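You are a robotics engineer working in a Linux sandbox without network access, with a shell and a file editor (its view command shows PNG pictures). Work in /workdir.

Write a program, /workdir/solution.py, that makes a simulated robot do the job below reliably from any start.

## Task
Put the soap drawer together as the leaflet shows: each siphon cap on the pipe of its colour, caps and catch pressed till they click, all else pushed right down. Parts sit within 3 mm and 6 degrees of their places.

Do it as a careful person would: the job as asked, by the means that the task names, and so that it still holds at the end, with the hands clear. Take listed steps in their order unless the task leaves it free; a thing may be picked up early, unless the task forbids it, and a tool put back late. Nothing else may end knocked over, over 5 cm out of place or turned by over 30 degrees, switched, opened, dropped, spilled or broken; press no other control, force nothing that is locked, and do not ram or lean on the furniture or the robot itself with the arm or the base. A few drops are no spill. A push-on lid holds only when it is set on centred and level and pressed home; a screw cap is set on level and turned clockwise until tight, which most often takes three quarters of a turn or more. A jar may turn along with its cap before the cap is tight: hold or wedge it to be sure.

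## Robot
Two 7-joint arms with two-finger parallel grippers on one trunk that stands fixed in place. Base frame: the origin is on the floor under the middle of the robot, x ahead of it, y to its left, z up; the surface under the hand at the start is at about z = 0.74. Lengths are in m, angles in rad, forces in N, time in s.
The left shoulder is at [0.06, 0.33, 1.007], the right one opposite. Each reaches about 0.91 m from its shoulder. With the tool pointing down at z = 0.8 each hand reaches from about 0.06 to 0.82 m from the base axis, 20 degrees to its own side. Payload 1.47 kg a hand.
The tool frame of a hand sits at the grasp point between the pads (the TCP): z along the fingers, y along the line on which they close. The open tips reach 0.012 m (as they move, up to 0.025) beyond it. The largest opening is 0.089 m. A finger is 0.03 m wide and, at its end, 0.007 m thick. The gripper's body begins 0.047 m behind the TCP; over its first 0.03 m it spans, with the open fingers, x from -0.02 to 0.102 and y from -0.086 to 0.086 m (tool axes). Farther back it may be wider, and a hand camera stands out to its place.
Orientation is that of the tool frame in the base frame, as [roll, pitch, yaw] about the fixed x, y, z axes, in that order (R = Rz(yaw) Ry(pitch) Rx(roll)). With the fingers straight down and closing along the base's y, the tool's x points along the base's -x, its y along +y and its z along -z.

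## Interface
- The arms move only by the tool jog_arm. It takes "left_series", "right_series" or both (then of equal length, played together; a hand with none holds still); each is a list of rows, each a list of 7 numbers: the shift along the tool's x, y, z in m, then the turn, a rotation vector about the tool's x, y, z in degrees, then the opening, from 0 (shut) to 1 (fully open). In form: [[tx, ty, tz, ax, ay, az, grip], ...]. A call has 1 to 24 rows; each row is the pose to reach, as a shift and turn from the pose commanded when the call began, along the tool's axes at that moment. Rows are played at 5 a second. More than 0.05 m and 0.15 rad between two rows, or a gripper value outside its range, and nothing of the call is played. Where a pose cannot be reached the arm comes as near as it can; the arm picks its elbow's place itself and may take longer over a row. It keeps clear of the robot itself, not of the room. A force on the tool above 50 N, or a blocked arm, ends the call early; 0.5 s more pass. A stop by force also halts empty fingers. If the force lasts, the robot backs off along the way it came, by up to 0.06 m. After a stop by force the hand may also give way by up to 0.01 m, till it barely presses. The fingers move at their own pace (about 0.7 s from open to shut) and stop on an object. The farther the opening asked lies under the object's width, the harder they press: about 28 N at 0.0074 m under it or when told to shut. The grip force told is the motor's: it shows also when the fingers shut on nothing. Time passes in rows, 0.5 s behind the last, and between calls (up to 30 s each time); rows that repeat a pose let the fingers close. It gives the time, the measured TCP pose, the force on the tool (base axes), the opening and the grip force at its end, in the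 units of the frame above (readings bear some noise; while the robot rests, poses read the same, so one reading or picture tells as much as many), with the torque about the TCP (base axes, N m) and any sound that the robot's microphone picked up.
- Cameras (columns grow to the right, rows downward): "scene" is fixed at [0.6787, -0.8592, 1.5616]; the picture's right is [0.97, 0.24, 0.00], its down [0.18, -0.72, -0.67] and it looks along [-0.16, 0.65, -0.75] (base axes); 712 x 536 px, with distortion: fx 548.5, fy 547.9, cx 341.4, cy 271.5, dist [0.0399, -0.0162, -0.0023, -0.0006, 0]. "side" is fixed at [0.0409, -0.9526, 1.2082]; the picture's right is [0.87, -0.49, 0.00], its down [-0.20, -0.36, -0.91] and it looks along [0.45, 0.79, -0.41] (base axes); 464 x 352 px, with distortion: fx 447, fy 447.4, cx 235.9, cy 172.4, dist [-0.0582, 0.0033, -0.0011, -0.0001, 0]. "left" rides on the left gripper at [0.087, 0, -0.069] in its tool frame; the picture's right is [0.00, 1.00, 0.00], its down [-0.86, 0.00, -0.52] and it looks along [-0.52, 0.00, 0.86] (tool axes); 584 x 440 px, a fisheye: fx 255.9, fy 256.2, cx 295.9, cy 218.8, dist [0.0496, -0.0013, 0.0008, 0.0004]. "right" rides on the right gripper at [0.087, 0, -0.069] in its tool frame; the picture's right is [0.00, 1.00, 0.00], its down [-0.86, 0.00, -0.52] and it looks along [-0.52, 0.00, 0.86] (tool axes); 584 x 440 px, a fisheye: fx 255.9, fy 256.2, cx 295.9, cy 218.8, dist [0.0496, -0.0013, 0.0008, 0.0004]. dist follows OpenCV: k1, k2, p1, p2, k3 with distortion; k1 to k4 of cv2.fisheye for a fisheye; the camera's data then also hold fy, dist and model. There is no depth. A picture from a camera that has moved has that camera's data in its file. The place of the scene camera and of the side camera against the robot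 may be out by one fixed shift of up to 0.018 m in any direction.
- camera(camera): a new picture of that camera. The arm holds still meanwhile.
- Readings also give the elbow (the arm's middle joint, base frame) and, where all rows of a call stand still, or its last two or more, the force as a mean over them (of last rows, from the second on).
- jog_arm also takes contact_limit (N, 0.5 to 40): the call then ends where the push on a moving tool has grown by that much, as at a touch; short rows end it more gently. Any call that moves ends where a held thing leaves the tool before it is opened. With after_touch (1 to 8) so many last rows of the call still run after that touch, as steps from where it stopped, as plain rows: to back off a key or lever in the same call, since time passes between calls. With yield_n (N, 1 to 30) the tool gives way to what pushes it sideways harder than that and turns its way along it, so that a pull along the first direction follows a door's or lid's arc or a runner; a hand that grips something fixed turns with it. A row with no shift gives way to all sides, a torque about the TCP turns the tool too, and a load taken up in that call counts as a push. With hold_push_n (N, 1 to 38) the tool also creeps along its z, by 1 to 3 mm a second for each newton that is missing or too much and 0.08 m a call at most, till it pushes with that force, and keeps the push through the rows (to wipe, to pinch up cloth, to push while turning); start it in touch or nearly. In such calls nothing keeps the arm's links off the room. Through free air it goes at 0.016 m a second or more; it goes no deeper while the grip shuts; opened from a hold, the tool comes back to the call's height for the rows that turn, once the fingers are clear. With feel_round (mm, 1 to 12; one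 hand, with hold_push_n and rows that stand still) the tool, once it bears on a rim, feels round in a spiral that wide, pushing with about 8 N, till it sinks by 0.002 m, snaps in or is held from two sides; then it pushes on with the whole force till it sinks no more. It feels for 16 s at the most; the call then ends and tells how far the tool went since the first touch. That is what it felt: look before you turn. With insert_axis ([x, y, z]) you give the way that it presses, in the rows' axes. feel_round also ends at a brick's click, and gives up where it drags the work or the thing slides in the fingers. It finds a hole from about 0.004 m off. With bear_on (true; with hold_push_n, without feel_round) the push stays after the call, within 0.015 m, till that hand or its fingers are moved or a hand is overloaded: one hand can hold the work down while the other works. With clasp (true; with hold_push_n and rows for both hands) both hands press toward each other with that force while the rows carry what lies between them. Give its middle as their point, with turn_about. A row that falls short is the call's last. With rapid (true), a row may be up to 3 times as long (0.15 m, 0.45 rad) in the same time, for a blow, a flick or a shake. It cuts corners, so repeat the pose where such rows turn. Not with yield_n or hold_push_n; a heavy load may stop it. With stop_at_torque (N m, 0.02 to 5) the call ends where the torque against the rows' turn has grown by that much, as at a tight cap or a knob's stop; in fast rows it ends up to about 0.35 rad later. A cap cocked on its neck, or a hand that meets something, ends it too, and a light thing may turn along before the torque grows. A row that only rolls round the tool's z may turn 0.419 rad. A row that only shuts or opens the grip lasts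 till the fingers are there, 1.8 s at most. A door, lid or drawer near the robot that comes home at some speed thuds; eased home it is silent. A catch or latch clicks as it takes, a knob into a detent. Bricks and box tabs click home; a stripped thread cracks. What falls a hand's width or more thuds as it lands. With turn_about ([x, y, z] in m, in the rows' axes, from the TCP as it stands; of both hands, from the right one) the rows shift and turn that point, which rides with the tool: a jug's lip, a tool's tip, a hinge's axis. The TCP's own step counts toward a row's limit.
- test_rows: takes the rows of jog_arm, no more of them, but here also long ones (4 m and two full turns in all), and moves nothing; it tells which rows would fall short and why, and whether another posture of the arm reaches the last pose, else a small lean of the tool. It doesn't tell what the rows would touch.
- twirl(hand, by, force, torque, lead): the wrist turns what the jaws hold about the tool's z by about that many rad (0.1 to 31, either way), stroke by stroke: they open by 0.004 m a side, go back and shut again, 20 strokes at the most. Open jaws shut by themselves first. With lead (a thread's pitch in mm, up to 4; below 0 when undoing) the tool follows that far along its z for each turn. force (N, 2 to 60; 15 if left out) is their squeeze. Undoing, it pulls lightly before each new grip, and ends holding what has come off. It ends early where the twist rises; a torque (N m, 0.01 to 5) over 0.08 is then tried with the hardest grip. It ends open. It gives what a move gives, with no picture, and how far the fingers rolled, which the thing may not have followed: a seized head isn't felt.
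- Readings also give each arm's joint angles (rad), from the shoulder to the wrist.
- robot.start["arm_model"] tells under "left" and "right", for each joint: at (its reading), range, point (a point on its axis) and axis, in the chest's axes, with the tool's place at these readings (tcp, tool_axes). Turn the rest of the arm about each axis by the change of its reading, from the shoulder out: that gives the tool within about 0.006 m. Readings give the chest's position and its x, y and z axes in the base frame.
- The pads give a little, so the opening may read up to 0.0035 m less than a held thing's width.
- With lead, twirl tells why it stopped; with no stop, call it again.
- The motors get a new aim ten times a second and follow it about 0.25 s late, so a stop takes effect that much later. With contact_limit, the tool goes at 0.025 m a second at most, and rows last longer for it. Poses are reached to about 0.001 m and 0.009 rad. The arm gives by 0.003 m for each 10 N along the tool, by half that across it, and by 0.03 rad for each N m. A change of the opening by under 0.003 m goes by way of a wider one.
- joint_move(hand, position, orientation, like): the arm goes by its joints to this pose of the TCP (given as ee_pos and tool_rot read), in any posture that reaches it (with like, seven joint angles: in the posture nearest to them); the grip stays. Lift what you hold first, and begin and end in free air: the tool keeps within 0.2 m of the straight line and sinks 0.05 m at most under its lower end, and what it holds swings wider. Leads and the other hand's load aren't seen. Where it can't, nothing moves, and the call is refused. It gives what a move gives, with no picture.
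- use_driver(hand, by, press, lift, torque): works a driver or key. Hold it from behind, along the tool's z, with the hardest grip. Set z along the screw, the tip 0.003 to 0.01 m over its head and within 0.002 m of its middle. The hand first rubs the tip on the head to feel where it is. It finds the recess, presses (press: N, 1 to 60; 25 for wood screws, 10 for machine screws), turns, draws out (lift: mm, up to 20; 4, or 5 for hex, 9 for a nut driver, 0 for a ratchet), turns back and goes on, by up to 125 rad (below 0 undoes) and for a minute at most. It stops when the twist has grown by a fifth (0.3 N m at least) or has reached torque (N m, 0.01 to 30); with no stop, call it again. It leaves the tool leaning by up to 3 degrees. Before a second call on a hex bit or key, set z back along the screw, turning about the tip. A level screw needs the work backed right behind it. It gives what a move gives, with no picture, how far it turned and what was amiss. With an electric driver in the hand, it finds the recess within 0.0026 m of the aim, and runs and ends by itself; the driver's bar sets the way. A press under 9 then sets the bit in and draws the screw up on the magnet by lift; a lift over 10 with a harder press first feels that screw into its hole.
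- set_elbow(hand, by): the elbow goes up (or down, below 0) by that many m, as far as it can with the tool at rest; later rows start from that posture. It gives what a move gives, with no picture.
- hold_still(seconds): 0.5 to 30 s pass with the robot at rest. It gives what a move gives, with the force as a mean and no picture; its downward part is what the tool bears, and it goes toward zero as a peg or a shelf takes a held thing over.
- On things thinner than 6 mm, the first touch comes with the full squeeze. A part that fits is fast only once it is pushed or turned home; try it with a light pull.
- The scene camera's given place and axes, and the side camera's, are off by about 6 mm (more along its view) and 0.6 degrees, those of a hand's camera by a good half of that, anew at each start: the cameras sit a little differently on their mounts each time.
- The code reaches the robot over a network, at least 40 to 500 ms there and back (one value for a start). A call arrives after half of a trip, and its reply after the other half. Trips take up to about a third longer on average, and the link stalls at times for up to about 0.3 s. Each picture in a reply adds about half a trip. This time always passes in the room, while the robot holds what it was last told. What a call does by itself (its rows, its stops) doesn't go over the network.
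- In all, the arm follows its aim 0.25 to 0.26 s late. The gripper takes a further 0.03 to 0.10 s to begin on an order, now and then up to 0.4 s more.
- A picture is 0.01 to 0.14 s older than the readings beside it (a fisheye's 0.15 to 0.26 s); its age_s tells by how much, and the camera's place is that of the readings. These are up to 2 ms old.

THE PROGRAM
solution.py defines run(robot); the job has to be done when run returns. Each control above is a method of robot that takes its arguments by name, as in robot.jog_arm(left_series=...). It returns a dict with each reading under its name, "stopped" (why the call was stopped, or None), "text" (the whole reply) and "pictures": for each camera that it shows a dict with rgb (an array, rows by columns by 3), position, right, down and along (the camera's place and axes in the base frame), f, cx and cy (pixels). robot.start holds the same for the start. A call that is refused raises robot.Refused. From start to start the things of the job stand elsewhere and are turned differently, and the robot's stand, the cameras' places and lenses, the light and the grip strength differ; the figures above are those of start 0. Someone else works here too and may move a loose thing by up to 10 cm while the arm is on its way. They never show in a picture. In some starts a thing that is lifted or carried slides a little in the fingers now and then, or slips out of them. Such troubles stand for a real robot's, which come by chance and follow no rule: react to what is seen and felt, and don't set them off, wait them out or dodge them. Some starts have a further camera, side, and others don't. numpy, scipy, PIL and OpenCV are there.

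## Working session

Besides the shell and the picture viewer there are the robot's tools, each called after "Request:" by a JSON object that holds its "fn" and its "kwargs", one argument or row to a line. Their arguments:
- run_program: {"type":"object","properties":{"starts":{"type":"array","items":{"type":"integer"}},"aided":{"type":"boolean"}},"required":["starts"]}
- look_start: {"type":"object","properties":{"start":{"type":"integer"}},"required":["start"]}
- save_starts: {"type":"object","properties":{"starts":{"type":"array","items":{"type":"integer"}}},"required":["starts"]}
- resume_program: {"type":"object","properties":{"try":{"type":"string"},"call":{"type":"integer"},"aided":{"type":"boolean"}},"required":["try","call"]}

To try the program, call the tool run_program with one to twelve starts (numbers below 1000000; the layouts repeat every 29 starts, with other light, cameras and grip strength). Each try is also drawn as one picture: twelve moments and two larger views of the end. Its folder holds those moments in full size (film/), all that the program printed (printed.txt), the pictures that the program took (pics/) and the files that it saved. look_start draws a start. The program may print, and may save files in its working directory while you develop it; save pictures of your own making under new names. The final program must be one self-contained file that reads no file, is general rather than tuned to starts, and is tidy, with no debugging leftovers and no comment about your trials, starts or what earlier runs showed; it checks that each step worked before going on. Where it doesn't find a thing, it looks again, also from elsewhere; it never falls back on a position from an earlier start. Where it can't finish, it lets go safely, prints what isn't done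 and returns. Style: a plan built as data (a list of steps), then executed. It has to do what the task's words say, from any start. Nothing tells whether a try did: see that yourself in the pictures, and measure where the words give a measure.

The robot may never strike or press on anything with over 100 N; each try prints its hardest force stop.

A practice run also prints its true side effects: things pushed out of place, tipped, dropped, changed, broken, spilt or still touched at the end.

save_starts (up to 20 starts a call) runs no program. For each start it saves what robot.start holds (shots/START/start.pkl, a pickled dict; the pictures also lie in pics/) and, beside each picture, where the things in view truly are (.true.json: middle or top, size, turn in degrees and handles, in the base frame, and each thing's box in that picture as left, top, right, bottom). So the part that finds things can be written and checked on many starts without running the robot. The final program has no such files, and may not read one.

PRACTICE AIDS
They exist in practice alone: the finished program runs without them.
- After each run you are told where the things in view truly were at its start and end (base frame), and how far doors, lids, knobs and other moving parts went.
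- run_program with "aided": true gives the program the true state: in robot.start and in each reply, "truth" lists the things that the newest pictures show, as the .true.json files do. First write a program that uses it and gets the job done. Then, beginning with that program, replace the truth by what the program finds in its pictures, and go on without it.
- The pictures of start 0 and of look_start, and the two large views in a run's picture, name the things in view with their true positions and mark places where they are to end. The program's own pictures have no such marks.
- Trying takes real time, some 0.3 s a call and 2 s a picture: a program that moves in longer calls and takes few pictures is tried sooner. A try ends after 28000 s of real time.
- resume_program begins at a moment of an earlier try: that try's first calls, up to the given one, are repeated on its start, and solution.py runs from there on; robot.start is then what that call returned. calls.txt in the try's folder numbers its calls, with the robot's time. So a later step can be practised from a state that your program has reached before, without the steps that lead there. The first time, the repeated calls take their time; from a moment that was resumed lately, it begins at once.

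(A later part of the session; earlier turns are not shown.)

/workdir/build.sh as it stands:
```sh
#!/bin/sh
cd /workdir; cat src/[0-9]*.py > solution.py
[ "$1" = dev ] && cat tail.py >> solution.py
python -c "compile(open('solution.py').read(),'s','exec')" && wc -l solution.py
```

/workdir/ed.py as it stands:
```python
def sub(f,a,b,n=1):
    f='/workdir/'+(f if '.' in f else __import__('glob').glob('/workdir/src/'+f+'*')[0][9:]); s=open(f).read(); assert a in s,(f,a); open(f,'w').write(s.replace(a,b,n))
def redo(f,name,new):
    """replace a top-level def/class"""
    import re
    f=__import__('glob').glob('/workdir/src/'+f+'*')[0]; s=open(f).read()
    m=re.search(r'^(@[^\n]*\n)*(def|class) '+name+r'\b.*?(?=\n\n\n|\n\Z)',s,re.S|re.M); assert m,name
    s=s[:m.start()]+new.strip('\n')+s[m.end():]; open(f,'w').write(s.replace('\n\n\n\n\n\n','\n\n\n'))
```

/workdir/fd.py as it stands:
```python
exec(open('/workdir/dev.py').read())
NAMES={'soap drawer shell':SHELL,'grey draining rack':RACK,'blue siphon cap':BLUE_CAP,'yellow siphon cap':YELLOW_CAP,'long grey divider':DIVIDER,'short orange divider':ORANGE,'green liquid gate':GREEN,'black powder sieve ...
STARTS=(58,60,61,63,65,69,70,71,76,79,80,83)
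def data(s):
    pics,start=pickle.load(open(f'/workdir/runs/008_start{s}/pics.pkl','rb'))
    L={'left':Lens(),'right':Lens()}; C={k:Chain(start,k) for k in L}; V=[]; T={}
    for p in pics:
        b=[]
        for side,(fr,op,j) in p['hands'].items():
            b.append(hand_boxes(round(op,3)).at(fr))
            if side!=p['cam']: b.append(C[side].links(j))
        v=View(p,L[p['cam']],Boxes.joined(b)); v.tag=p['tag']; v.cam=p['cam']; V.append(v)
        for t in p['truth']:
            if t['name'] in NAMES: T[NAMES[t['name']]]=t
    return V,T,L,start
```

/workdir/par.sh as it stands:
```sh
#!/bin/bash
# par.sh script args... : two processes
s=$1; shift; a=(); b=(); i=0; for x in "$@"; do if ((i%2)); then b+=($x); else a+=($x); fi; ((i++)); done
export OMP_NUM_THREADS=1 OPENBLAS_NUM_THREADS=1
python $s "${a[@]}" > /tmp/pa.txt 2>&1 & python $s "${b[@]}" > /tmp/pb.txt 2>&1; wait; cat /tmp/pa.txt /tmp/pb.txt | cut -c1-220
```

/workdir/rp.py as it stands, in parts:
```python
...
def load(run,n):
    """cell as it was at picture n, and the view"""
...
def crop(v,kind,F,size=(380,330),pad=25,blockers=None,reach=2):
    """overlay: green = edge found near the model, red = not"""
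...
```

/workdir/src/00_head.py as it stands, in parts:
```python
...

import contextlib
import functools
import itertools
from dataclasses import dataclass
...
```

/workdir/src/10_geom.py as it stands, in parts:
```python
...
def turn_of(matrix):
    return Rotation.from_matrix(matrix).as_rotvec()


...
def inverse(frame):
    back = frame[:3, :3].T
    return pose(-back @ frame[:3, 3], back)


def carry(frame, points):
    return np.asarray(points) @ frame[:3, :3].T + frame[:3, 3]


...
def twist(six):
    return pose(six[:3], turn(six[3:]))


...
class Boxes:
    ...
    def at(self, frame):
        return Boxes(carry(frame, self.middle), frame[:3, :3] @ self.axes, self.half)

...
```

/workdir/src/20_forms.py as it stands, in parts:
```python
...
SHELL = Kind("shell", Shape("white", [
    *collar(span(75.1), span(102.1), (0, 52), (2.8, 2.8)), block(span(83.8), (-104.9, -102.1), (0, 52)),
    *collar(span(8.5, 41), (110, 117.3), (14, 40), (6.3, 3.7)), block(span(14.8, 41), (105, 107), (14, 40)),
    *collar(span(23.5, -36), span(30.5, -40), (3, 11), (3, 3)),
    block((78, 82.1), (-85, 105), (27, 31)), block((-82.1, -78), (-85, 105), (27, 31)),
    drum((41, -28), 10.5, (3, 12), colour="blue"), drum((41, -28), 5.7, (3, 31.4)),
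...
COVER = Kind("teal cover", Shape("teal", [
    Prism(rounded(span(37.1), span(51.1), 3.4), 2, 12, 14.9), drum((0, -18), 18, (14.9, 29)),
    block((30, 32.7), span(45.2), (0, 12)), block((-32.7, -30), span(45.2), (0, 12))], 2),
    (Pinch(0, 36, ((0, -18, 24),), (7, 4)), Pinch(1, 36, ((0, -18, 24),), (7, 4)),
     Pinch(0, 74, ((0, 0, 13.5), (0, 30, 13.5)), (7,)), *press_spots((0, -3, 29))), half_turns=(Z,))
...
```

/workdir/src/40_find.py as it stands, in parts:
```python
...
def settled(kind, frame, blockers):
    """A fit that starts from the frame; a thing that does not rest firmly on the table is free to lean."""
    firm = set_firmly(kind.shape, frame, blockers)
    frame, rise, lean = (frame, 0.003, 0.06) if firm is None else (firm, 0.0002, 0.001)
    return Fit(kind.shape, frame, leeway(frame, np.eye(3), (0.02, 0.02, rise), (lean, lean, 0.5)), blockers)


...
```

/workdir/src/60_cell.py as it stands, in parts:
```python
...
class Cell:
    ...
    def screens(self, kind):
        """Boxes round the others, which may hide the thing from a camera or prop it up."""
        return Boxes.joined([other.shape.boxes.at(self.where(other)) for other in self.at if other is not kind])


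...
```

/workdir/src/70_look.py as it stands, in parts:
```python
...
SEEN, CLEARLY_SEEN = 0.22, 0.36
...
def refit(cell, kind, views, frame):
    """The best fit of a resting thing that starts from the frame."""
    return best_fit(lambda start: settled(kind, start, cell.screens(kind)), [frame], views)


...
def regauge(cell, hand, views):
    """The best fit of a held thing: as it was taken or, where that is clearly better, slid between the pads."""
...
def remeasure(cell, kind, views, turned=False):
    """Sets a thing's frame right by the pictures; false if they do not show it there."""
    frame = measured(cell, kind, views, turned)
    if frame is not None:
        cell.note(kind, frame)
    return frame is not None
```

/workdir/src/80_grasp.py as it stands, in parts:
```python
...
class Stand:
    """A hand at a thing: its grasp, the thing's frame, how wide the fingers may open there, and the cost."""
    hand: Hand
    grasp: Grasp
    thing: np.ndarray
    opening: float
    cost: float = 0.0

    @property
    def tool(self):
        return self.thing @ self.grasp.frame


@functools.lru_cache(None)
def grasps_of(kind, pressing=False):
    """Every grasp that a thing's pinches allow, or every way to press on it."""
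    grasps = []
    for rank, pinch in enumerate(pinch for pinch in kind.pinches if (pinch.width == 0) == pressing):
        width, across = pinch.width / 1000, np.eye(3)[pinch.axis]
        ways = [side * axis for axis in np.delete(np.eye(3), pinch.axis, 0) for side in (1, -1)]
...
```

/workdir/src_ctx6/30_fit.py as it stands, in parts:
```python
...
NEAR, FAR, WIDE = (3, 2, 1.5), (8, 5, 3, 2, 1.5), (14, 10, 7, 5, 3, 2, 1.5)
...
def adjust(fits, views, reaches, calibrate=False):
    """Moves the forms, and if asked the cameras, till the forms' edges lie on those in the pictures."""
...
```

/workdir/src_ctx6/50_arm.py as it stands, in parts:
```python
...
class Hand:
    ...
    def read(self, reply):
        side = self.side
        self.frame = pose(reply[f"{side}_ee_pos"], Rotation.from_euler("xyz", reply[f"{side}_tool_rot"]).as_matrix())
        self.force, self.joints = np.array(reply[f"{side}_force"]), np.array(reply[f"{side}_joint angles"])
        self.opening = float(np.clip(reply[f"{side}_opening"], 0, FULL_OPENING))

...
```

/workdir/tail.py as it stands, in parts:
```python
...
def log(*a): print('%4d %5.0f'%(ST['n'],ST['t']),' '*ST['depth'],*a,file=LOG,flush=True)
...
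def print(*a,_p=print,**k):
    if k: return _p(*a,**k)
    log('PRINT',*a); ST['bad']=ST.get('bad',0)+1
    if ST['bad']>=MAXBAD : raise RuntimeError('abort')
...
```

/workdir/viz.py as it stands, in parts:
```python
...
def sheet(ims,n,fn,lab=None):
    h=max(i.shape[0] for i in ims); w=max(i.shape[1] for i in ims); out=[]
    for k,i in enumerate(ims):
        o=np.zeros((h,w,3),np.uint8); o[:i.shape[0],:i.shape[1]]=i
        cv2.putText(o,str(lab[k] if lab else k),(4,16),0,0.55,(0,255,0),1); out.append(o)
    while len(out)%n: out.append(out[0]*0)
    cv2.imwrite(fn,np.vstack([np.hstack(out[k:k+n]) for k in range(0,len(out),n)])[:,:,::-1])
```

View /workdir/v/a.png

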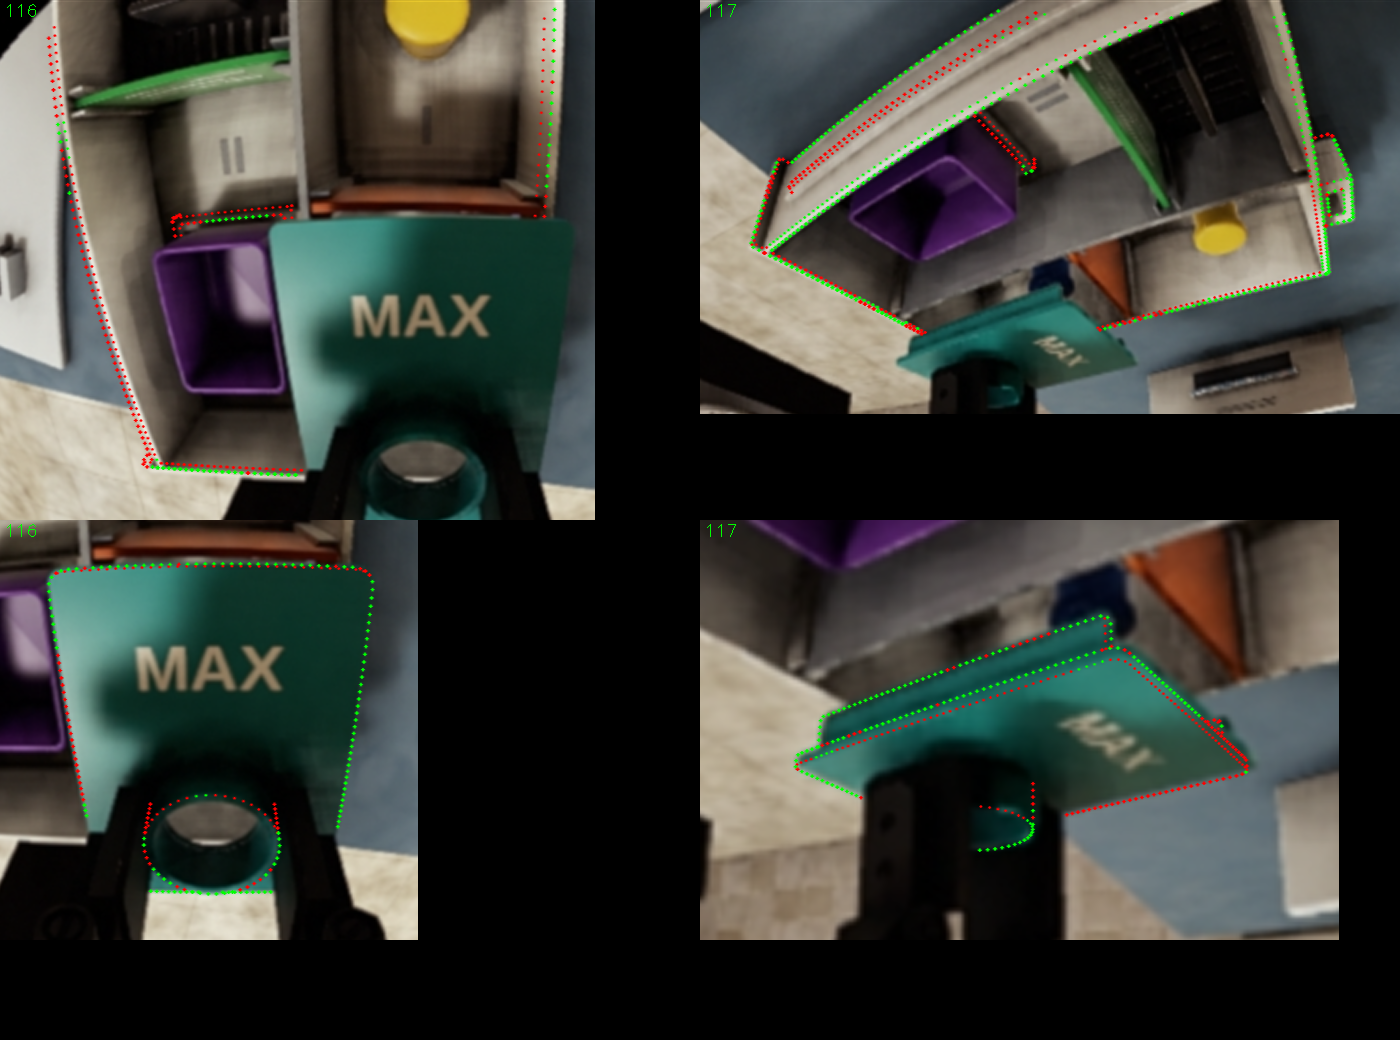

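```bash
cd /workdir && cat > q2.py <<'E'
exec(open('/workdir/rp.py').read())
import re
for run in sys.argv[1:]:
    pairs=re.findall(r'refit shell ([lr])(\d+),([lr])(\d+)',open(glob.glob(f'runs/{run}/log.txt')[0]).read()); out=[]
    pairs=[p for p in pairs if p[0]!=p[2]][:14]
    for a,i,b,j in pairs:
        c,v2=load(run,int(j)); _,v1=load(run,int(i)); F=[]
        for v in sorted((v1,v2),key=lambda v:v.tag):
            f=settled(SHELL,c.at[SHELL],c.screens(SHELL)); adjust([f],[v],FAR); F.append(f)
        m=carry(v1.frame,0.15*Z); loc=carry(inverse(c.at[SHELL]),m)*[1,1,0]
        d=(carry(F[0].frame,loc)-carry(F[1].frame,loc))[:2]*1000
        out.append('%.1f,%.1f'%tuple(d)+('?' if min(f.score for f in F)<0.45 else ''))
    print(run[9:],[np.round(h.lens.twist[:3]*1000).astype(int).tolist() for h in c.hands],' '.join(out),flush=True)
E
sed -i 's/cut -c1-220/cut -c1-260/' par.sh; ./par.sh q2.py $(cd runs; ls -d 014_* | grep -v 170)
```

```text
147 [[-1, 3, -1], [1, -3, 3]] -0.3,0.5 0.1,-1.4? -0.0,-1.9 -0.2,-0.1 -0.5,0.0 0.6,-0.0 -0.4,-0.4 -2.3,-0.1 -2.7,-0.6 0.6,-1.2 -0.7,-1.4 -0.9,-0.9 -1.3,-1.1
150 [[0, -1, 0], [-1, 1, -4]] 0.3,-1.1? -0.1,0.0 0.7,-1.2 0.1,-0.8 1.1,-0.9 0.8,-0.5 1.2,-0.0 -0.1,-1.3 0.0,-0.2? 1.8,-0.2
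156 [[-3, -4, 6], [0, 1, 6]] 0.2,-0.2 0.9,0.5? -0.6,0.5 -0.1,0.8 -0.1,1.5 0.1,0.6 -0.9,1.6 0.3,0.3 -0.3,2.0 0.7,0.6
160 [[1, 2, 7], [-3, 0, 3]] 1.9,1.6? 0.4,-0.0 1.4,-0.3 0.1,1.2 1.4,-0.1 0.1,3.8 0.7,1.1 1.0,2.3 0.3,-0.6 2.1,0.3
163 [[-3, 2, 5], [1, 8, -1]] 0.4,-1.4? -1.4,-1.6?
173 [[1, 5, 4], [-3, 4, -4]] 0.3,-0.3 0.4,-0.4 -1.5,-0.9 -0.3,0.2 -0.4,2.3 -0.6,0.4 0.8,1.5 0.8,0.5 -0.9,-0.9 -0.7,-1.1 -1.2,-0.5 -3.6,2.0 -2.9,0.4 -2.3,0.6
148 [[2, 1, -2], [-2, 2, -4]] 1.1,-1.0 1.2,-2.0 1.2,-1.6 0.2,-0.5 1.0,-0.6 0.6,-1.4 0.2,-1.1 -0.2,-2.1 1.8,-1.1 0.3,-2.3
152 [[0, -1, -3], [-2, -1, -2]] 0.4,0.5? -0.1,3.0 1.4,0.7 -1.4,2.1 0.3,0.4 1.5,0.7 1.1,0.4 -0.4,1.1? -1.0,1.1 -1.5,2.4 1.5,3.9 0.1,2.7
157 [[2, 1, -3], [1, 3, -10]] 0.2,2.4 1.0,1.5 1.5,2.1 0.2,3.1 1.9,0.3 -0.2,0.5 0.3,2.7 2.3,3.0 2.3,2.8 2.0,3.7 2.2,2.9 2.2,2.6 2.4,1.8 1.5,3.0
162 [[0, -3, -1], [2, 0, 3]] 0.1,0.8 -1.1,1.5 1.1,-0.8 0.1,1.3 1.5,1.8 0.4,1.3 1.1,0.1? 0.8,-2.9? -0.2,2.2 -0.3,1.1 -0.9,0.1
166 [[-1, -3, 1], [1, 3, 4]] -0.0,1.0 0.7,1.4 -0.7,1.3 -0.3,0.2 0.2,1.1 0.2,1.0 0.7,2.0 0.1,0.8
```

```bash
cd /workdir && cat > q4.py <<'E'
exec(open('/workdir/rp.py').read())
import re
def diff(c,v1,v2):
    F=[]
    for v in sorted((v1,v2),key=lambda v:v.tag):
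        f=settled(SHELL,c.at[SHELL],c.screens(SHELL)); adjust([f],[v],FAR); F.append(f)
    m=carry(v1.frame,0.15*Z); loc=carry(inverse(c.at[SHELL]),m)*[1,1,0]
    return (carry(F[0].frame,loc)-carry(F[1].frame,loc))[:2]*1000
for run in sys.argv[1:]:
    pairs=re.findall(r'refit shell ([lr])(\d+),([lr])(\d+)',open(glob.glob(f'runs/{run}/log.txt')[0]).read())
    G=[]; lens=None
    for a,i,b,j in pairs[:34]:
        c,v2=load(run,int(j)); _,v1=load(run,int(i))
        lens=lens or {h.side[0]:h.lens for h in c.hands}
        for v in (v1,v2): v.lens=lens[v.tag[0]]
        G.append((c,v1,v2))
    mixed=[g for g in G if g[1].tag[0]!=g[2].tag[0]]
    show=lambda: ' '.join(str(np.round(np.r_[lens[s].twist[:3]*1000,np.degrees(lens[s].twist[3:])],1).tolist()) for s in 'lr')
    d0=np.array([diff(*g) for g in mixed]); print(run[9:],'before rms %.2f'%np.sqrt((d0**2).sum(1).mean()),show())
    d1=[]
    for g in G:
        c,v1,v2=g
        if g in mixed: d1.append(diff(*g))
        f=refit(c,SHELL,[v1,v2],c.at[SHELL]); f=settled(SHELL,f.frame,c.screens(SHELL)); adjust([f],[v1,v2],FAR,calibrate=True)
    d2=np.array([diff(*g) for g in mixed]); d1=np.array(d1)
    print('    online rms %.2f, after %.2f'%(np.sqrt((d1**2).sum(1).mean()),np.sqrt((d2**2).sum(1).mean())),show(),' '.join('%.1f,%.1f'%tuple(d) for d in d2),flush=True)
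E
./par.sh q4.py 014_start157 014_start173 014_start152 014_start148 014_start160 014_start147
```

```text
157 before rms 2.97 [2.2, 0.7, -2.9, 0.3, -0.2, 0.1] [1.4, 3.2, -9.8, 0.0, -0.2, -0.3]
    online rms 2.76, after 2.66 [2.6, 0.7, -2.9, 0.2, -0.3, 0.0] [1.1, 2.9, -10.0, 0.0, -0.1, -0.4] -0.0,1.9 0.7,1.0 1.1,1.6 0.5,2.7 2.0,0.5 -0.2,0.3 -0.1,2.6 2.0,2.7 2.0,2.5 1.7,3.4 1.9,2.7 1.9,2.4 2.1,1.6
152 before rms 2.21 [0.1, -0.8, -2.6, -0.0, -0.4, 0.0] [-1.7, -1.2, -1.6, 0.1, 0.0, -0.2]
    online rms 2.18, after 1.88 [0.2, -1.0, -2.6, -0.1, -0.3, -0.0] [-1.5, -1.6, -1.8, -0.0, -0.1, -0.2] -0.1,-0.1 -0.2,2.8 1.0,0.7 -1.1,1.8 0.3,0.1 1.2,0.8 0.9,0.6 -0.5,0.9 -0.6,0.8 -1.3,2.3 1.4,2.9 0.2,2.4
160 before rms 1.96 [1.1, 1.8, 7.2, -0.1, -0.1, 0.2] [-3.3, -0.5, 3.0, 0.3, 0.2, 0.1]
    online rms 1.72, after 1.61 [1.2, 2.0, 7.4, -0.0, -0.1, -0.0] [-2.5, -1.0, 3.0, 0.3, -0.0, 0.1] 1.3,1.6 0.3,0.1 0.7,0.2 0.1,1.3 1.3,0.1 0.1,3.1 0.4,0.6 0.7,2.3 0.2,0.0 1.5,0.0
173 before rms 1.87 [1.1, 5.1, 4.3, 0.1, -0.2, 0.0] [-3.3, 3.9, -3.8, 0.3, 0.1, 0.6]
    online rms 1.59, after 1.55 [1.0, 4.8, 4.6, 0.1, -0.2, -0.0] [-2.8, 3.3, -3.2, 0.3, 0.0, 0.6] -0.2,-0.2 0.2,-0.4 -1.4,-0.3 -0.3,0.1 -0.7,1.9 -0.7,0.2 0.4,1.2 0.8,0.5 -1.1,-0.2 -0.7,-0.6 -1.1,0.1 -3.0,1.7 -2.0,0.4 -1.9,0.9
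148 before rms 1.76 [1.7, 0.6, -1.8, -0.0, 0.4, -0.0] [-2.4, 1.7, -4.2, -0.2, 0.4, 0.4]
    online rms 1.55, after 1.43 [1.4, 0.2, -1.4, -0.0, 0.4, -0.1] [-1.5, 1.1, -3.9, -0.3, 0.1, 0.5] 0.7,-1.1 0.6,-1.5 0.7,-1.5 0.1,-0.4 0.8,-0.4 0.7,-0.7 0.3,-0.9 -0.4,-1.5 1.4,-1.1 0.1,-2.1
147 before rms 1.49 [-1.3, 2.9, -1.1, 0.0, -0.4, 0.1] [0.6, -2.9, 2.6, -0.1, -0.4, 0.3]
    online rms 1.22, after 1.18 [-1.4, 2.5, -0.8, 0.0, -0.4, 0.2] [1.1, -3.1, 3.0, -0.1, -0.5, 0.2] -0.4,0.0 0.1,-1.1 -0.3,-1.5 -0.5,-0.4 -0.8,-0.3 0.0,-0.3 -0.5,-0.3 -1.2,-0.2 -1.9,-0.6 0.3,-1.3 -0.6,-1.4 -0.5,-1.0 -0.8,-1.1
```

```bash
cd /workdir && cat > q5.py <<'E'
exec(open('/workdir/rp.py').read())
import re
for run in sys.argv[1:]:
    tags=sorted(set(int(t) for m in re.findall(r'refit shell ([lr\d,]+)',open(glob.glob(f'runs/{run}/log.txt')[0]).read()) for t in re.findall(r'\d+',m)))
    rows=[]; lens={h.side[0]:h.lens for h in load(run,17)[0].hands}
    for n in list(range(9,17))+tags[:70]:
        c,v=load(run,n); v.lens=lens[v.tag[0]]
        if SHELL not in c.truth: continue
        f=settled(SHELL,c.at[SHELL],c.screens(SHELL)); adjust([f],[v],FAR)
        if f.score<0.5: continue
        h=c.hands[v.tag[0]=='r']
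        e=1000*(carry(f.frame,SHELL.shape.middle)-c.truth[SHELL]['centre'])
        rows.append((n,v.tag[0],e[:2],h.joints,v.frame,f.score,bool(h.load),v.raw.get('age_s'),c.truth[SHELL]['centre']))
    pickle.dump(rows,open('/tmp/e_%s.pkl'%run,'wb'))
    for s in 'lr':
        E=np.array([r[2] for r in rows if r[1]==s]); print(run[9:],s,len(E),'mean',E.mean(0).round(1),'sd',E.std(0).round(1))
E
./par.sh q5.py 014_start157 014_start173 014_start152 014_start148 014_start160 014_start147; python3 - <<'E'
import pickle,numpy as np
np.set_printoptions(precision=1,suppress=True,linewidth=200)
for r in sorted(pickle.load(open('/tmp/e_014_start157.pkl','rb')),key=lambda r:r[1])[:60]: print(r[0],r[1],r[2],'J',r[3],'look',r[4][:3,2],'held'*r[6])
E
```

```text
157 l 15 mean [0.4 1. ] sd [1.2 0.9]
157 r 59 mean [-0.9 -0. ] sd [0.6 0.7]
152 l 15 mean [0.  0.6] sd [0.8 1. ]
152 r 41 mean [-0.1 -0.4] sd [0.9 0.5]
160 l 21 mean [0.7 0.4] sd [0.8 0.9]
160 r 22 mean [-0.6 -0. ] sd [0.6 0.7]
173 l 36 mean [-0.7  0.1] sd [0.6 0.5]
173 r 35 mean [0.2 0.2] sd [1.  0.7]
148 l 20 mean [ 0.1 -1. ] sd [0.5 0.5]
148 r 27 mean [-0.6  0.5] sd [1.  0.6]
147 l 27 mean [-0.1 -0.4] sd [0.5 0.5]
147 r 28 mean [0.7 0.3] sd [1.  0.5]
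13 l [-0.6 -0.5] J [ 0.3  0.9  0.4  1.1 -0.2  1.1 -0.9] look [ 0.   0.3 -1. ] 
15 l [ 1.3 -0.1] J [0.3 0.7 0.2 1.5 0.5 0.8 1.8] look [-0.  -0.9 -0.5] 
16 l [-0.1 -0.4] J [ 0.2  0.5  0.6  2.   1.1 -0.2  1.9] look [ 0.7 -0.7 -0.3] 
20 l [-0.6  1.2] J [0.3 0.1 0.2 2.2 1.1 0.5 1.6] look [ 0.4 -0.9 -0.3] 
26 l [0.3 1.4] J [0.2 0.7 0.  1.3 0.8 1.1 1.4] look [-0.  -1.  -0.3] 
69 l [-0.2  1.4] J [-0.4  0.3  1.   2.2  0.8  0.3  1.7] look [ 0.4 -0.9 -0.3] 
80 l [-1.1  0.8] J [ 2.2  1.3 -1.6  2.1  1.6  0.7  2.7] look [ 0.9 -0.4 -0.3] 
86 l [0.8 0.1] J [ 0.8  1.  -0.4  1.   0.3  1.3 -0.9] look [-0.1  0.5 -0.9] held
96 l [-1.7  0.7] J [ 2.7 -0.4 -2.   2.2 -1.5  0.4 -1.7] look [ 0.9 -0.4 -0.3] 
102 l [-0.5  2.3] J [ 0.8  0.2 -0.7  2.   1.   1.1  1.2] look [-0.  -1.  -0.3] 
108 l [1.1 2.2] J [ 0.7  0.7 -0.5  1.3  1.1  1.4  1.1] look [-0.4 -0.9 -0.3] 
117 l [1.8 1.6] J [ 0.7  0.7 -0.5  1.3  1.1  1.4  1.1] look [-0.4 -0.9 -0.3] 
126 l [2.3 1.8] J [ 0.7  0.7 -0.5  1.3  1.1  1.4  1.1] look [-0.4 -0.9 -0.3] 
135 l [2.1 1.3] J [ 0.7  0.8 -0.4  1.3  1.1  1.4  1.2] look [-0.4 -0.9 -0.3] 
140 l [1.3 1.6] J [ 0.6  0.7 -0.4  1.3  1.1  1.4  1.1] look [-0.4 -0.9 -0.3] 
9 r [-0.6  0.3] J [-2.4 -0.6  2.6  1.5  0.3  1.1  1.3] look [-0.2  0.5 -0.9] 
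10 r [-0.2  0.6] J [-1.2  0.9  1.3  2.3 -1.6  0.2 -2.7] look [ 0.7  0.7 -0.3] 
11 r [-0.6  0.4] J [-0.5  0.7  1.2  1.8 -1.   1.1 -1.7] look [ 0.7 -0.3 -0.7] 
12 r [-1.6 -0.2] J [ 0.1  1.   0.7  0.9 -0.7  1.6 -0.5] look [-0.3 -0.7 -0.7] 
19 r [-0.7 -1.3] J [-0.4  0.6  0.8  1.8 -0.5  1.  -1.1] look [ 0.1 -0.5 -0.9] held
21 r [-1.1  0. ] J [-0.   0.6  0.6  1.7 -0.9  1.2 -0.9] look [ 0.3 -0.8 -0.5] 
22 r [-0.7 -0.4] J [-0.1  0.7  0.5  1.4 -0.3  1.4  0.1] look [-0.7 -0.3 -0.7] 
25 r [-0.7  0.1] J [-0.2  0.9  0.7  1.3 -0.6  1.2 -1.2] look [ 0.1 -0.5 -0.9] held
27 r [-1.7 -0.4] J [ 0.2  0.9  0.5  1.2 -0.9  1.3 -1.1] look [ 0.3 -0.8 -0.5] 
28 r [-0.5 -0.5] J [-0.4  0.6  0.8  1.9 -1.2  0.5 -2. ] look [ 0.9  0.  -0.5] 
31 r [-2.1 -0.2] J [ 0.1  0.8  0.5  1.4 -0.4  1.1  0.5] look [-0.5 -0.1 -0.9] 
32 r [-1.4 -0.8] J [ 0.1  0.8  0.4  1.2 -0.1  1.4  0.8] look [-0.7  0.3 -0.7] 
36 r [-1.  -0.1] J [ 0.1  0.8  0.4  1.2 -0.1  1.4  0.8] look [-0.7  0.3 -0.7] 
41 r [-1.  -0.1] J [ 0.1  0.8  0.4  1.2 -0.1  1.4  0.8] look [-0.7  0.3 -0.7] 
46 r [-1.3  0.5] J [ 0.1  0.8  0.4  1.2 -0.1  1.4  0.8] look [-0.7  0.3 -0.7] 
50 r [-1.  -0.1] J [ 0.   0.8  0.4  1.2 -0.1  1.4  0.8] look [-0.7  0.3 -0.7] 
54 r [-0.9 -0.2] J [ 0.   0.8  0.4  1.2 -0.1  1.4  0.8] look [-0.7  0.3 -0.7] 
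59 r [-0.9 -0.2] J [ 0.   0.8  0.4  1.2 -0.1  1.4  0.8] look [-0.7  0.3 -0.7] 
68 r [-1.7 -0.6] J [ 0.2  0.6  0.2  1.6 -0.1  1.   0.3] look [-0.5 -0.1 -0.9] held
71 r [-0.2 -0.2] J [ 0.1  0.3  0.4  2.1 -1.   0.6 -1.5] look [ 0.8 -0.3 -0.5] 
75 r [-0.2 -0.8] J [ 0.2  0.5  0.4  1.6 -0.5  1.2 -1.1] look [ 0.3 -0.7 -0.7] 
81 r [-1.2 -0.2] J [ 0.2  0.7  0.2  1.4 -0.1  1.4  0. ] look [-0.7 -0.3 -0.7] 
82 r [-0.5  0.5] J [-0.2  0.6  0.6  1.7 -0.4  1.  -2.2] look [ 0.5 -0.2 -0.9] 
87 r [-1.2 -0.1] J [-0.8 -0.1  1.2  2.4  1.4  0.4  1.5] look [ 0.7  0.7 -0.3] 
88 r [-2.1  0.9] J [ 0.   1.1  0.8  0.9 -0.5  1.6  0.6] look [-0.7  0.  -0.7] 
89 r [-1.3  1. ] J [-0.5  0.8  1.2  2.  -1.4  0.9 -1.7] look [ 0.9 -0.  -0.5] 
95 r [-1.7  0.6] J [-0.1  0.9  0.8  1.3 -0.7  1.2  2.1] look [-0.1  0.5 -0.9] held
97 r [-0.8  1.8] J [ 0.   0.9  0.7  1.2 -0.6  1.2  2.3] look [-0.   0.5 -0.9] 
98 r [-1.2  0. ] J [-0.2  1.   1.1  1.3 -0.9  1.3 -0.3] look [-0.2 -0.5 -0.9] 
101 r [-0.8 -0.3] J [-0.3  0.6  0.9  1.9 -0.6  0.9  2.2] look [-0.1  0.5 -0.9] held
103 r [-1.4  1.8] J [ 0.1  0.7  0.7  1.6 -0.6  1.2  2.6] look [ 0.   0.3 -1. ] 
107 r [-1.1 -0.8] J [-0.7  0.6  1.2  2.  -0.7  1.   0.6] look [-0.5 -0.1 -0.9] held
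109 r [-1.2  0.9] J [-1.   0.3  1.4  2.3 -0.6  0.6  0.9] look [-0.3  0.  -1. ] 
110 r [-0.3  1.1] J [-0.6  0.2  1.   2.2 -0.1  0.6  2.7] look [ 0.5  0.5 -0.7] 
111 r [-1.5  0.4] J [-0.8  0.5  1.2  2.  -0.6  1.   0.8] look [-0.5  0.  -0.9] 
112 r [-0.8  0.5] J [-0.6  0.2  0.9  2.2 -0.   0.6  2.7] look [ 0.5  0.5 -0.7] 
113 r [-0.9 -0.3] J [-0.7  0.5  1.2  2.  -0.6  1.   0.7] look [-0.5  0.  -0.9] 
114 r [-0.1 -0.5] J [-0.6  0.2  0.9  2.2 -0.1  0.6  2.7] look [ 0.5  0.5 -0.7] 
116 r [-0.4 -1.3] J [-0.7  0.6  1.1  2.  -0.7  1.   0.6] look [-0.5 -0.1 -0.9] held
118 r [-1.7  0.6] J [-0.9  0.2  1.3  2.3 -0.6  0.6  0.8] look [-0.3  0.  -1. ] 
119 r [-0.7  0.3] J [-0.6  0.2  0.9  2.2 -0.1  0.6  2.7] look [ 0.5  0.5 -0.7] 
120 r [-0.7 -0.2] J [-0.7  0.5  1.2  2.  -0.6  1.   0.7] look [-0.5  0.  -0.9] 
121 r [-0.1  0.3] J [-0.6  0.2  0.9  2.2 -0.1  0.6  2.7] look [ 0.5  0.5 -0.7] 
122 r [-0.9 -0.3] J [-0.7  0.5  1.2  2.  -0.6  1.   0.8] look [-0.5  0.  -0.9] 
123 r [-0.3  0. ] J [-0.6  0.2  0.9  2.2 -0.1  0.6  2.7] look [ 0.5  0.5 -0.7] 
```

```bash
cd /workdir && python3 - <<'E'
exec(open('ed.py').read())
sub('30','''    @property
    def frame(self):
        return self.given @ twist(self.lens.twist)
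''','''    @property
    def frame(self):
        return self.given @ twist(self.lens.twist)

    def loosened(self, play):
        """The same view with a lens of its own, whose place may be set right by about so much."""
        view = copy.copy(self)
        view.lens = copy.copy(self.lens)
        view.lens.weight = np.diag(1 / np.repeat([play, 3 * play], 3) ** 2)
        return view
''')
sub('00','import contextlib\n','import contextlib\nimport copy\n')
E
./build.sh; cat > q6.py <<'E'
exec(open('/workdir/rp.py').read())
import re
for run in sys.argv[1:]:
    pairs=re.findall(r'refit shell ([lr])(\d+),([lr])(\d+).*\n.*gauge',open(glob.glob(f'runs/{run}/log.txt')[0]).read()); R=[]
    for a,i,b,j in pairs[:16]:
        c,v2=load(run,int(j)); _,v1=load(run,int(i)); V=[v1,v2]; h=c.hands[a=='r']
        if not h.load: continue
        kind=h.load.kind
        if kind not in c.truth or SHELL not in c.truth: continue
        remeasure(c,SHELL,V); fit=regauge(c,h,V)
        if fit.score<SEEN: continue
        err=lambda S,F: 1000*c.at[SHELL][:3,:3].T@((carry(F,kind.shape.middle)-c.truth[kind]['centre'])-(carry(S,SHELL.shape.middle)-c.truth[SHELL]['centre']))
        E=[err(c.at[SHELL],fit.frame)]
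        for p0,p1 in ((1e-5,0.0007),(1e-5,0.002),(0.0003,0.001)):
            f=copy.copy(fit); s=settled(SHELL,c.at[SHELL],c.screens(SHELL))
            adjust([s,f],[v1.loosened(p0),v2.loosened(p1)],(5,3,2,1.5),calibrate=True); E.append(err(s.frame,f.frame))
        R.append((run,i,kind.name,np.array(E)))
    pickle.dump(R,open('/tmp/r_%s.pkl'%run,'wb'))
E
rm -f /tmp/r_*; time ./par.sh q6.py $(cd runs; ls -d 014_* | grep -v 170) 012_start123 012_start134 012_start137 012_start141; cat > q7.py <<'E'
import pickle,glob,numpy as np
np.set_printoptions(precision=1,suppress=True,linewidth=200)
R=[r for f in glob.glob('/tmp/r_*') for r in pickle.load(open(f,'rb'))]
for k in dict.fromkeys(r[2] for r in R):
    E=np.array([r[3] for r in R if r[2]==k]); m=np.median(E,0)
    print('%-18s'%k,len(E),' | '.join('%s %s'%(m[j],np.sqrt((np.minimum((E[:,j]-m[j])**2,16)).mean(0))) for j in range(E.shape[1])))
E
python3 q7.py
```

```text
2099 solution.py
blue cap           19 [ 0.3 -0.2 -1.7] [1.7 0.9 1.6] | [ 0.1 -0.  -1.4] [1.3 0.9 1.3] | [ 0.2  0.  -1.3] [1.3 0.8 1.3] | [ 0.1 -0.1 -1.3] [1.3 0.8 1.3]
yellow cap         15 [-0.  -0.2 -1. ] [0.9 0.8 0.8] | [-0.1 -0.3 -1.1] [0.6 0.7 0.6] | [-0.1  0.1 -1.1] [0.5 0.6 0.6] | [-0.  -0.4 -1.1] [0.5 0.7 0.6]
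long grey divider  14 [-0.2  0.9 -0.1] [0.7 0.9 0.7] | [-0.3  0.6 -0.3] [0.6 0.7 0.6] | [-0.2  0.4 -0.3] [0.6 0.8 0.6] | [-0.3  0.5 -0.1] [0.6 0.7 0.6]
orange divider     14 [-0.1  0.4 -0.2] [1.  0.7 0.7] | [0.1 0.3 0.1] [0.8 0.7 0.5] | [0.2 0.2 0.2] [0.7 0.7 0.5] | [0.3 0.2 0.2] [0.8 0.7 0.5]
green gate         17 [-0.4  0.5 -0.5] [2.  0.9 0.8] | [-0.   0.4 -0.2] [1.4 0.6 0.8] | [ 0.2  0.5 -0.2] [1.2 0.6 0.8] | [ 0.1  0.5 -0.2] [1.2 0.5 0.8]
black sieve        16 [0.1 0.1 0.1] [1.1 0.6 0.7] | [-0.1  0.1 -0. ] [0.9 0.4 0.3] | [0.1 0.1 0.1] [0.9 0.4 0.3] | [-0.2  0.2  0. ] [0.9 0.4 0.3]
purple cup         14 [-0.7  0.1  0.2] [1.3 0.9 0.6] | [-0.6 -0.2  0.6] [1.  0.9 0.6] | [-0.6 -0.2  0.7] [1.  0.9 0.5] | [-0.5 -0.2  0.6] [1.  0.8 0.5]
teal cover         24 [ 0.3 -0.5  0.1] [0.9 2.3 0.6] | [ 0.2 -0.6  0.2] [0.8 1.5 0.6] | [-0.2 -0.7  0.2] [0.8 1.2 0.6] | [-0.  -0.7  0.2] [0.6 1.2 0.5]
red catch          16 [-0.8  0.6 -0.6] [1.2 0.8 1.4] | [ 0.4  0.6 -0.5] [0.9 0.5 0.7] | [ 0.4  0.6 -0.3] [0.9 0.5 0.6] | [ 0.4  0.6 -0.5] [0.9 0.4 0.6]
white front panel  18 [-1.1 -1.1  0. ] [1.3 0.7 0.8] | [-0.4 -1.1  0. ] [1.4 0.9 0.7] | [-0.4 -1.2  0.2] [1.3 1.  0.6] | [-0.4 -1.1  0.1] [1.3 0.8 0.6]
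real	2m31.865s
user	4m49.384s
sys	0m0.911s
```

```bash
cd /workdir && cat >> q7.py <<'E'
for r in R:
    if np.abs(r[3][-1,:2]).max()>1.6: print(r[0][9:],r[1],r[2],*r[3])
E
python3 q7.py | tail -n +11
```

```text
141 62 green gate [ 4.2  1.4 -1.6] [ 3.4  1.  -2.1] [ 3.2  1.  -2.1] [ 3.1  0.8 -1.9]
141 64 green gate [ 4.2  1.8 -1.8] [ 3.   1.2 -1.9] [ 2.7  1.3 -1.6] [ 2.7  1.  -1.7]
150 19 blue cap [ 1.2  0.1 -0.1] [1.4 0.1 0.1] [1.8 0.1 0.4] [1.6 0.1 0.2]
166 19 blue cap [-3.2 -0.7 -3.7] [-2.  -0.7 -2.5] [-2.  -0.7 -2.6] [-2.  -0.6 -2.5]
162 101 white front panel [ 1.4 -2.5 -0.4] [ 1.5 -2.2  0.2] [ 1.6 -2.4  0.1] [ 1.5 -1.9  0.4]
157 68 long grey divider [-1.7  3.1  0.5] [-1.8  1.2  0.8] [-1.7  0.8  0.4] [-1.6  1.   0.5]
157 101 purple cup [-2.2 -0.8 -0.1] [-1.8 -0.8  0.8] [-1.8 -0.9  0.8] [-1.8 -0.9  0.8]
157 107 teal cover [ 2.  -3.4 -0.1] [-0.5 -2.8  1. ] [-0.6 -2.7  1.1] [-0.6 -2.8  1.1]
157 116 teal cover [ 1.8 -4.5  0. ] [-0.1 -3.8  0.7] [-0.5 -1.6  0.7] [-0.5 -1.7  0.6]
157 125 teal cover [ 1.8 -4.8 -0.6] [ 1.5 -4.1 -0.1] [-1.3 -1.6  0.9] [-1.  -1.7  0.8]
157 148 teal cover [ 1.1 -4.2 -0. ] [ 0.2 -1.8 -0.3] [ 0.2 -1.6 -0.2] [ 0.2 -1.7 -0.4]
123 68 black sieve [1.9 0.4 0.1] [ 1.9 -0.1 -0.1] [1.9 0.  0.1] [ 1.9 -0.1 -0.1]
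152 19 blue cap [-4.7 -3.  -7.7] [-4.8 -2.8 -7.6] [-4.8 -2.7 -7.7] [-4.7 -2.7 -7.6]
152 46 long grey divider [ 0.6  1.7 -0.8] [ 0.6  1.7 -0.7] [ 0.6  1.6 -0.7] [ 0.6  1.7 -0.7]
137 96 white front panel [-2.2 -1.   0.8] [-2.6 -1.3  0.8] [-2.3 -1.5  0.6] [-2.5 -1.1  0.7]
137 98 white front panel [-2.9 -1.6  1.4] [-2.8 -1.7  1.4] [-2.6 -1.8  1.3] [-2.8 -1.7  1.4]
137 100 white front panel [-2.2 -1.7  0.6] [-2.2 -1.8  0.6] [-2.  -1.9  0.5] [-1.9 -1.5  0.8]
137 102 white front panel [-2.5 -1.8  0.2] [-2.3 -1.8  0.3] [-1.9 -1.7  0.3] [-2.  -1.5  0.5]
137 104 white front panel [-2.6 -2.5  0.7] [-2.4 -2.4  0.8] [-2.2 -2.4  0.8] [-2.3 -2.3  0.8]
147 109 white front panel [-0.7 -1.5  0. ] [-0.1 -2.1 -0.5] [-0.1 -1.6 -0.3] [-0.1 -1.7 -0.4]
173 94 teal cover [ 0.7 -4.4 -1.1] [ 0.7 -3.4 -1.4] [ 0.7 -3.4 -1.5] [ 0.2 -2.8  0.2]
173 103 teal cover [-0.2 -3.   0.4] [ 1.2 -2.4  0.8] [ 1.2 -2.6  0.8] [ 0.3 -2.7  0.3]
173 112 teal cover [ 0.1 -2.7  0.9] [ 0.1 -2.4  1. ] [-0.3 -2.9  0.7] [-0.4 -2.8  0.6]
173 127 white front panel [-0.1 -0.1  0.5] [-0.3 -2.1  1.6] [-0.1 -2.2  1.7] [-0.4 -1.8  1.4]
148 82 purple cup [-2.5  0.1 -1.5] [-2.1  0.2 -1.1] [-1.9  0.3 -0.7] [-1.8  0.3 -0.9]
```

```bash
cd /workdir && cat > q1.py <<'E'
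exec(open('/workdir/rp.py').read())
run='014_start173'; ims=[]
for i in (94,103):
    c,v2=load(run,i+1); _,v1=load(run,i); V=[v1,v2]; h=c.hands[1]
    remeasure(c,SHELL,V); f=regauge(c,h,V); s=settled(SHELL,c.at[SHELL],c.screens(SHELL)); V=[v1.loosened(3e-4),v2.loosened(1e-3)]
    adjust([s,f],V,(5,3,2,1.5),calibrate=True); print(f.score,s.score,c.truth[COVER],carry(f.frame,COVER.shape.middle),np.degrees(turn_of(f.frame[:3,:3])))
    for v in V: ims.append(crop(v,COVER,f.frame,size=(700,520),blockers=c.screens(COVER)))
sheet(ims,2,'v/a.png',[94,95,103,104])
E
python q1.py
```

```text
0.329195802485036 0.7086504405751488 {'name': 'teal softener cover', 'centre': [0.49, -0.026, 0.818], 'size': [0.074, 0.102, 0.029], 'yaw': -89.0, 'tilt': 1, 'foot_top_z': [0.803, 0.834]} [ 0.487 -0.027  0.819] [ -0.544  -1.025 -89.702]Traceback (most recent call last):
  File "/workdir/q1.py", line 5, in <module>
    remeasure(c,SHELL,V); f=regauge(c,h,V); s=settled(SHELL,c.at[SHELL],c.screens(SHELL)); V=[v1.loosened(3e-4),v2.loosened(1e-3)]
                            ~~~~~~~^^^^^^^
  File "/workdir/src/70_look.py", line 157, in regauge
    kind, screens = hand.load.kind, cell.screens(hand.load.kind)
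                    ^^^^^^^^^^^^^^
AttributeError: 'NoneType' object has no attribute 'kind'
```

View /workdir/v/a.png

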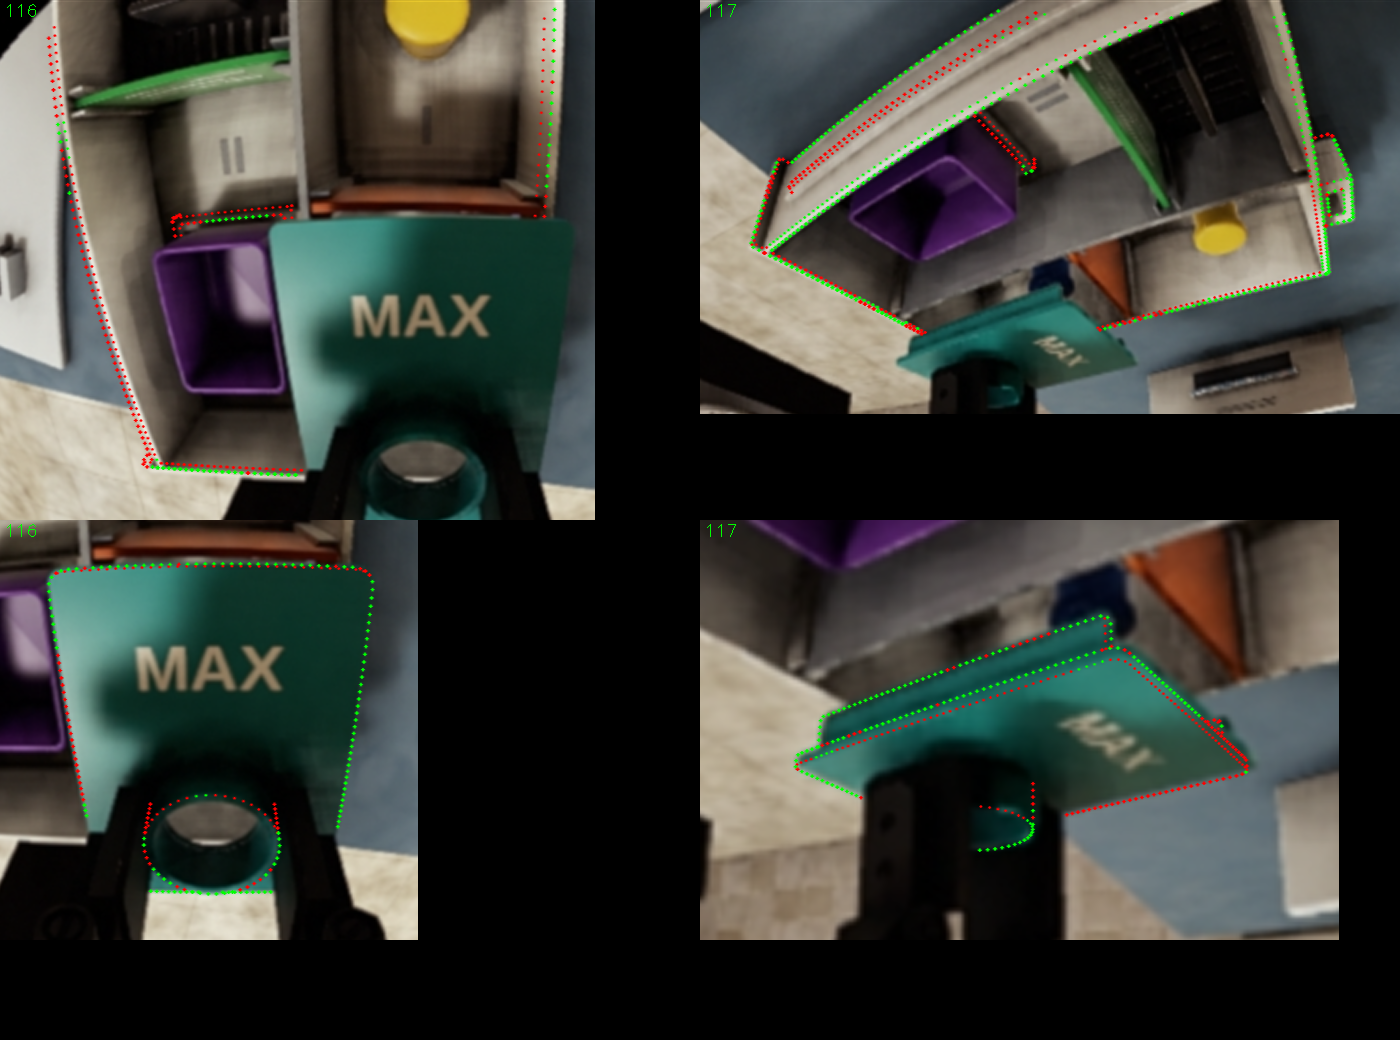

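```bash
cd /workdir && sed -i 's/h=c.hands\[1\]/h=c.holder(COVER)/; s/size=(700,520)/size=(560,400)/' q1.py && python q1.py
```

```text
0.329195802485036 0.7086504405751488 {'name': 'teal softener cover', 'centre': [0.49, -0.026, 0.818], 'size': [0.074, 0.102, 0.029], 'yaw': -89.0, 'tilt': 1, 'foot_top_z': [0.803, 0.834]} [ 0.487 -0.027  0.819] [ -0.544  -1.025 -89.702]
0.534186780927232 0.5730022467998501 {'name': 'teal softener cover', 'centre': [0.492, -0.028, 0.818], 'size': [0.074, 0.102, 0.029], 'yaw': -90.0, 'tilt': 1, 'foot_top_z': [0.802, 0.834]} [ 0.491 -0.027  0.818] [ -0.739  -1.785 -89.902]
```

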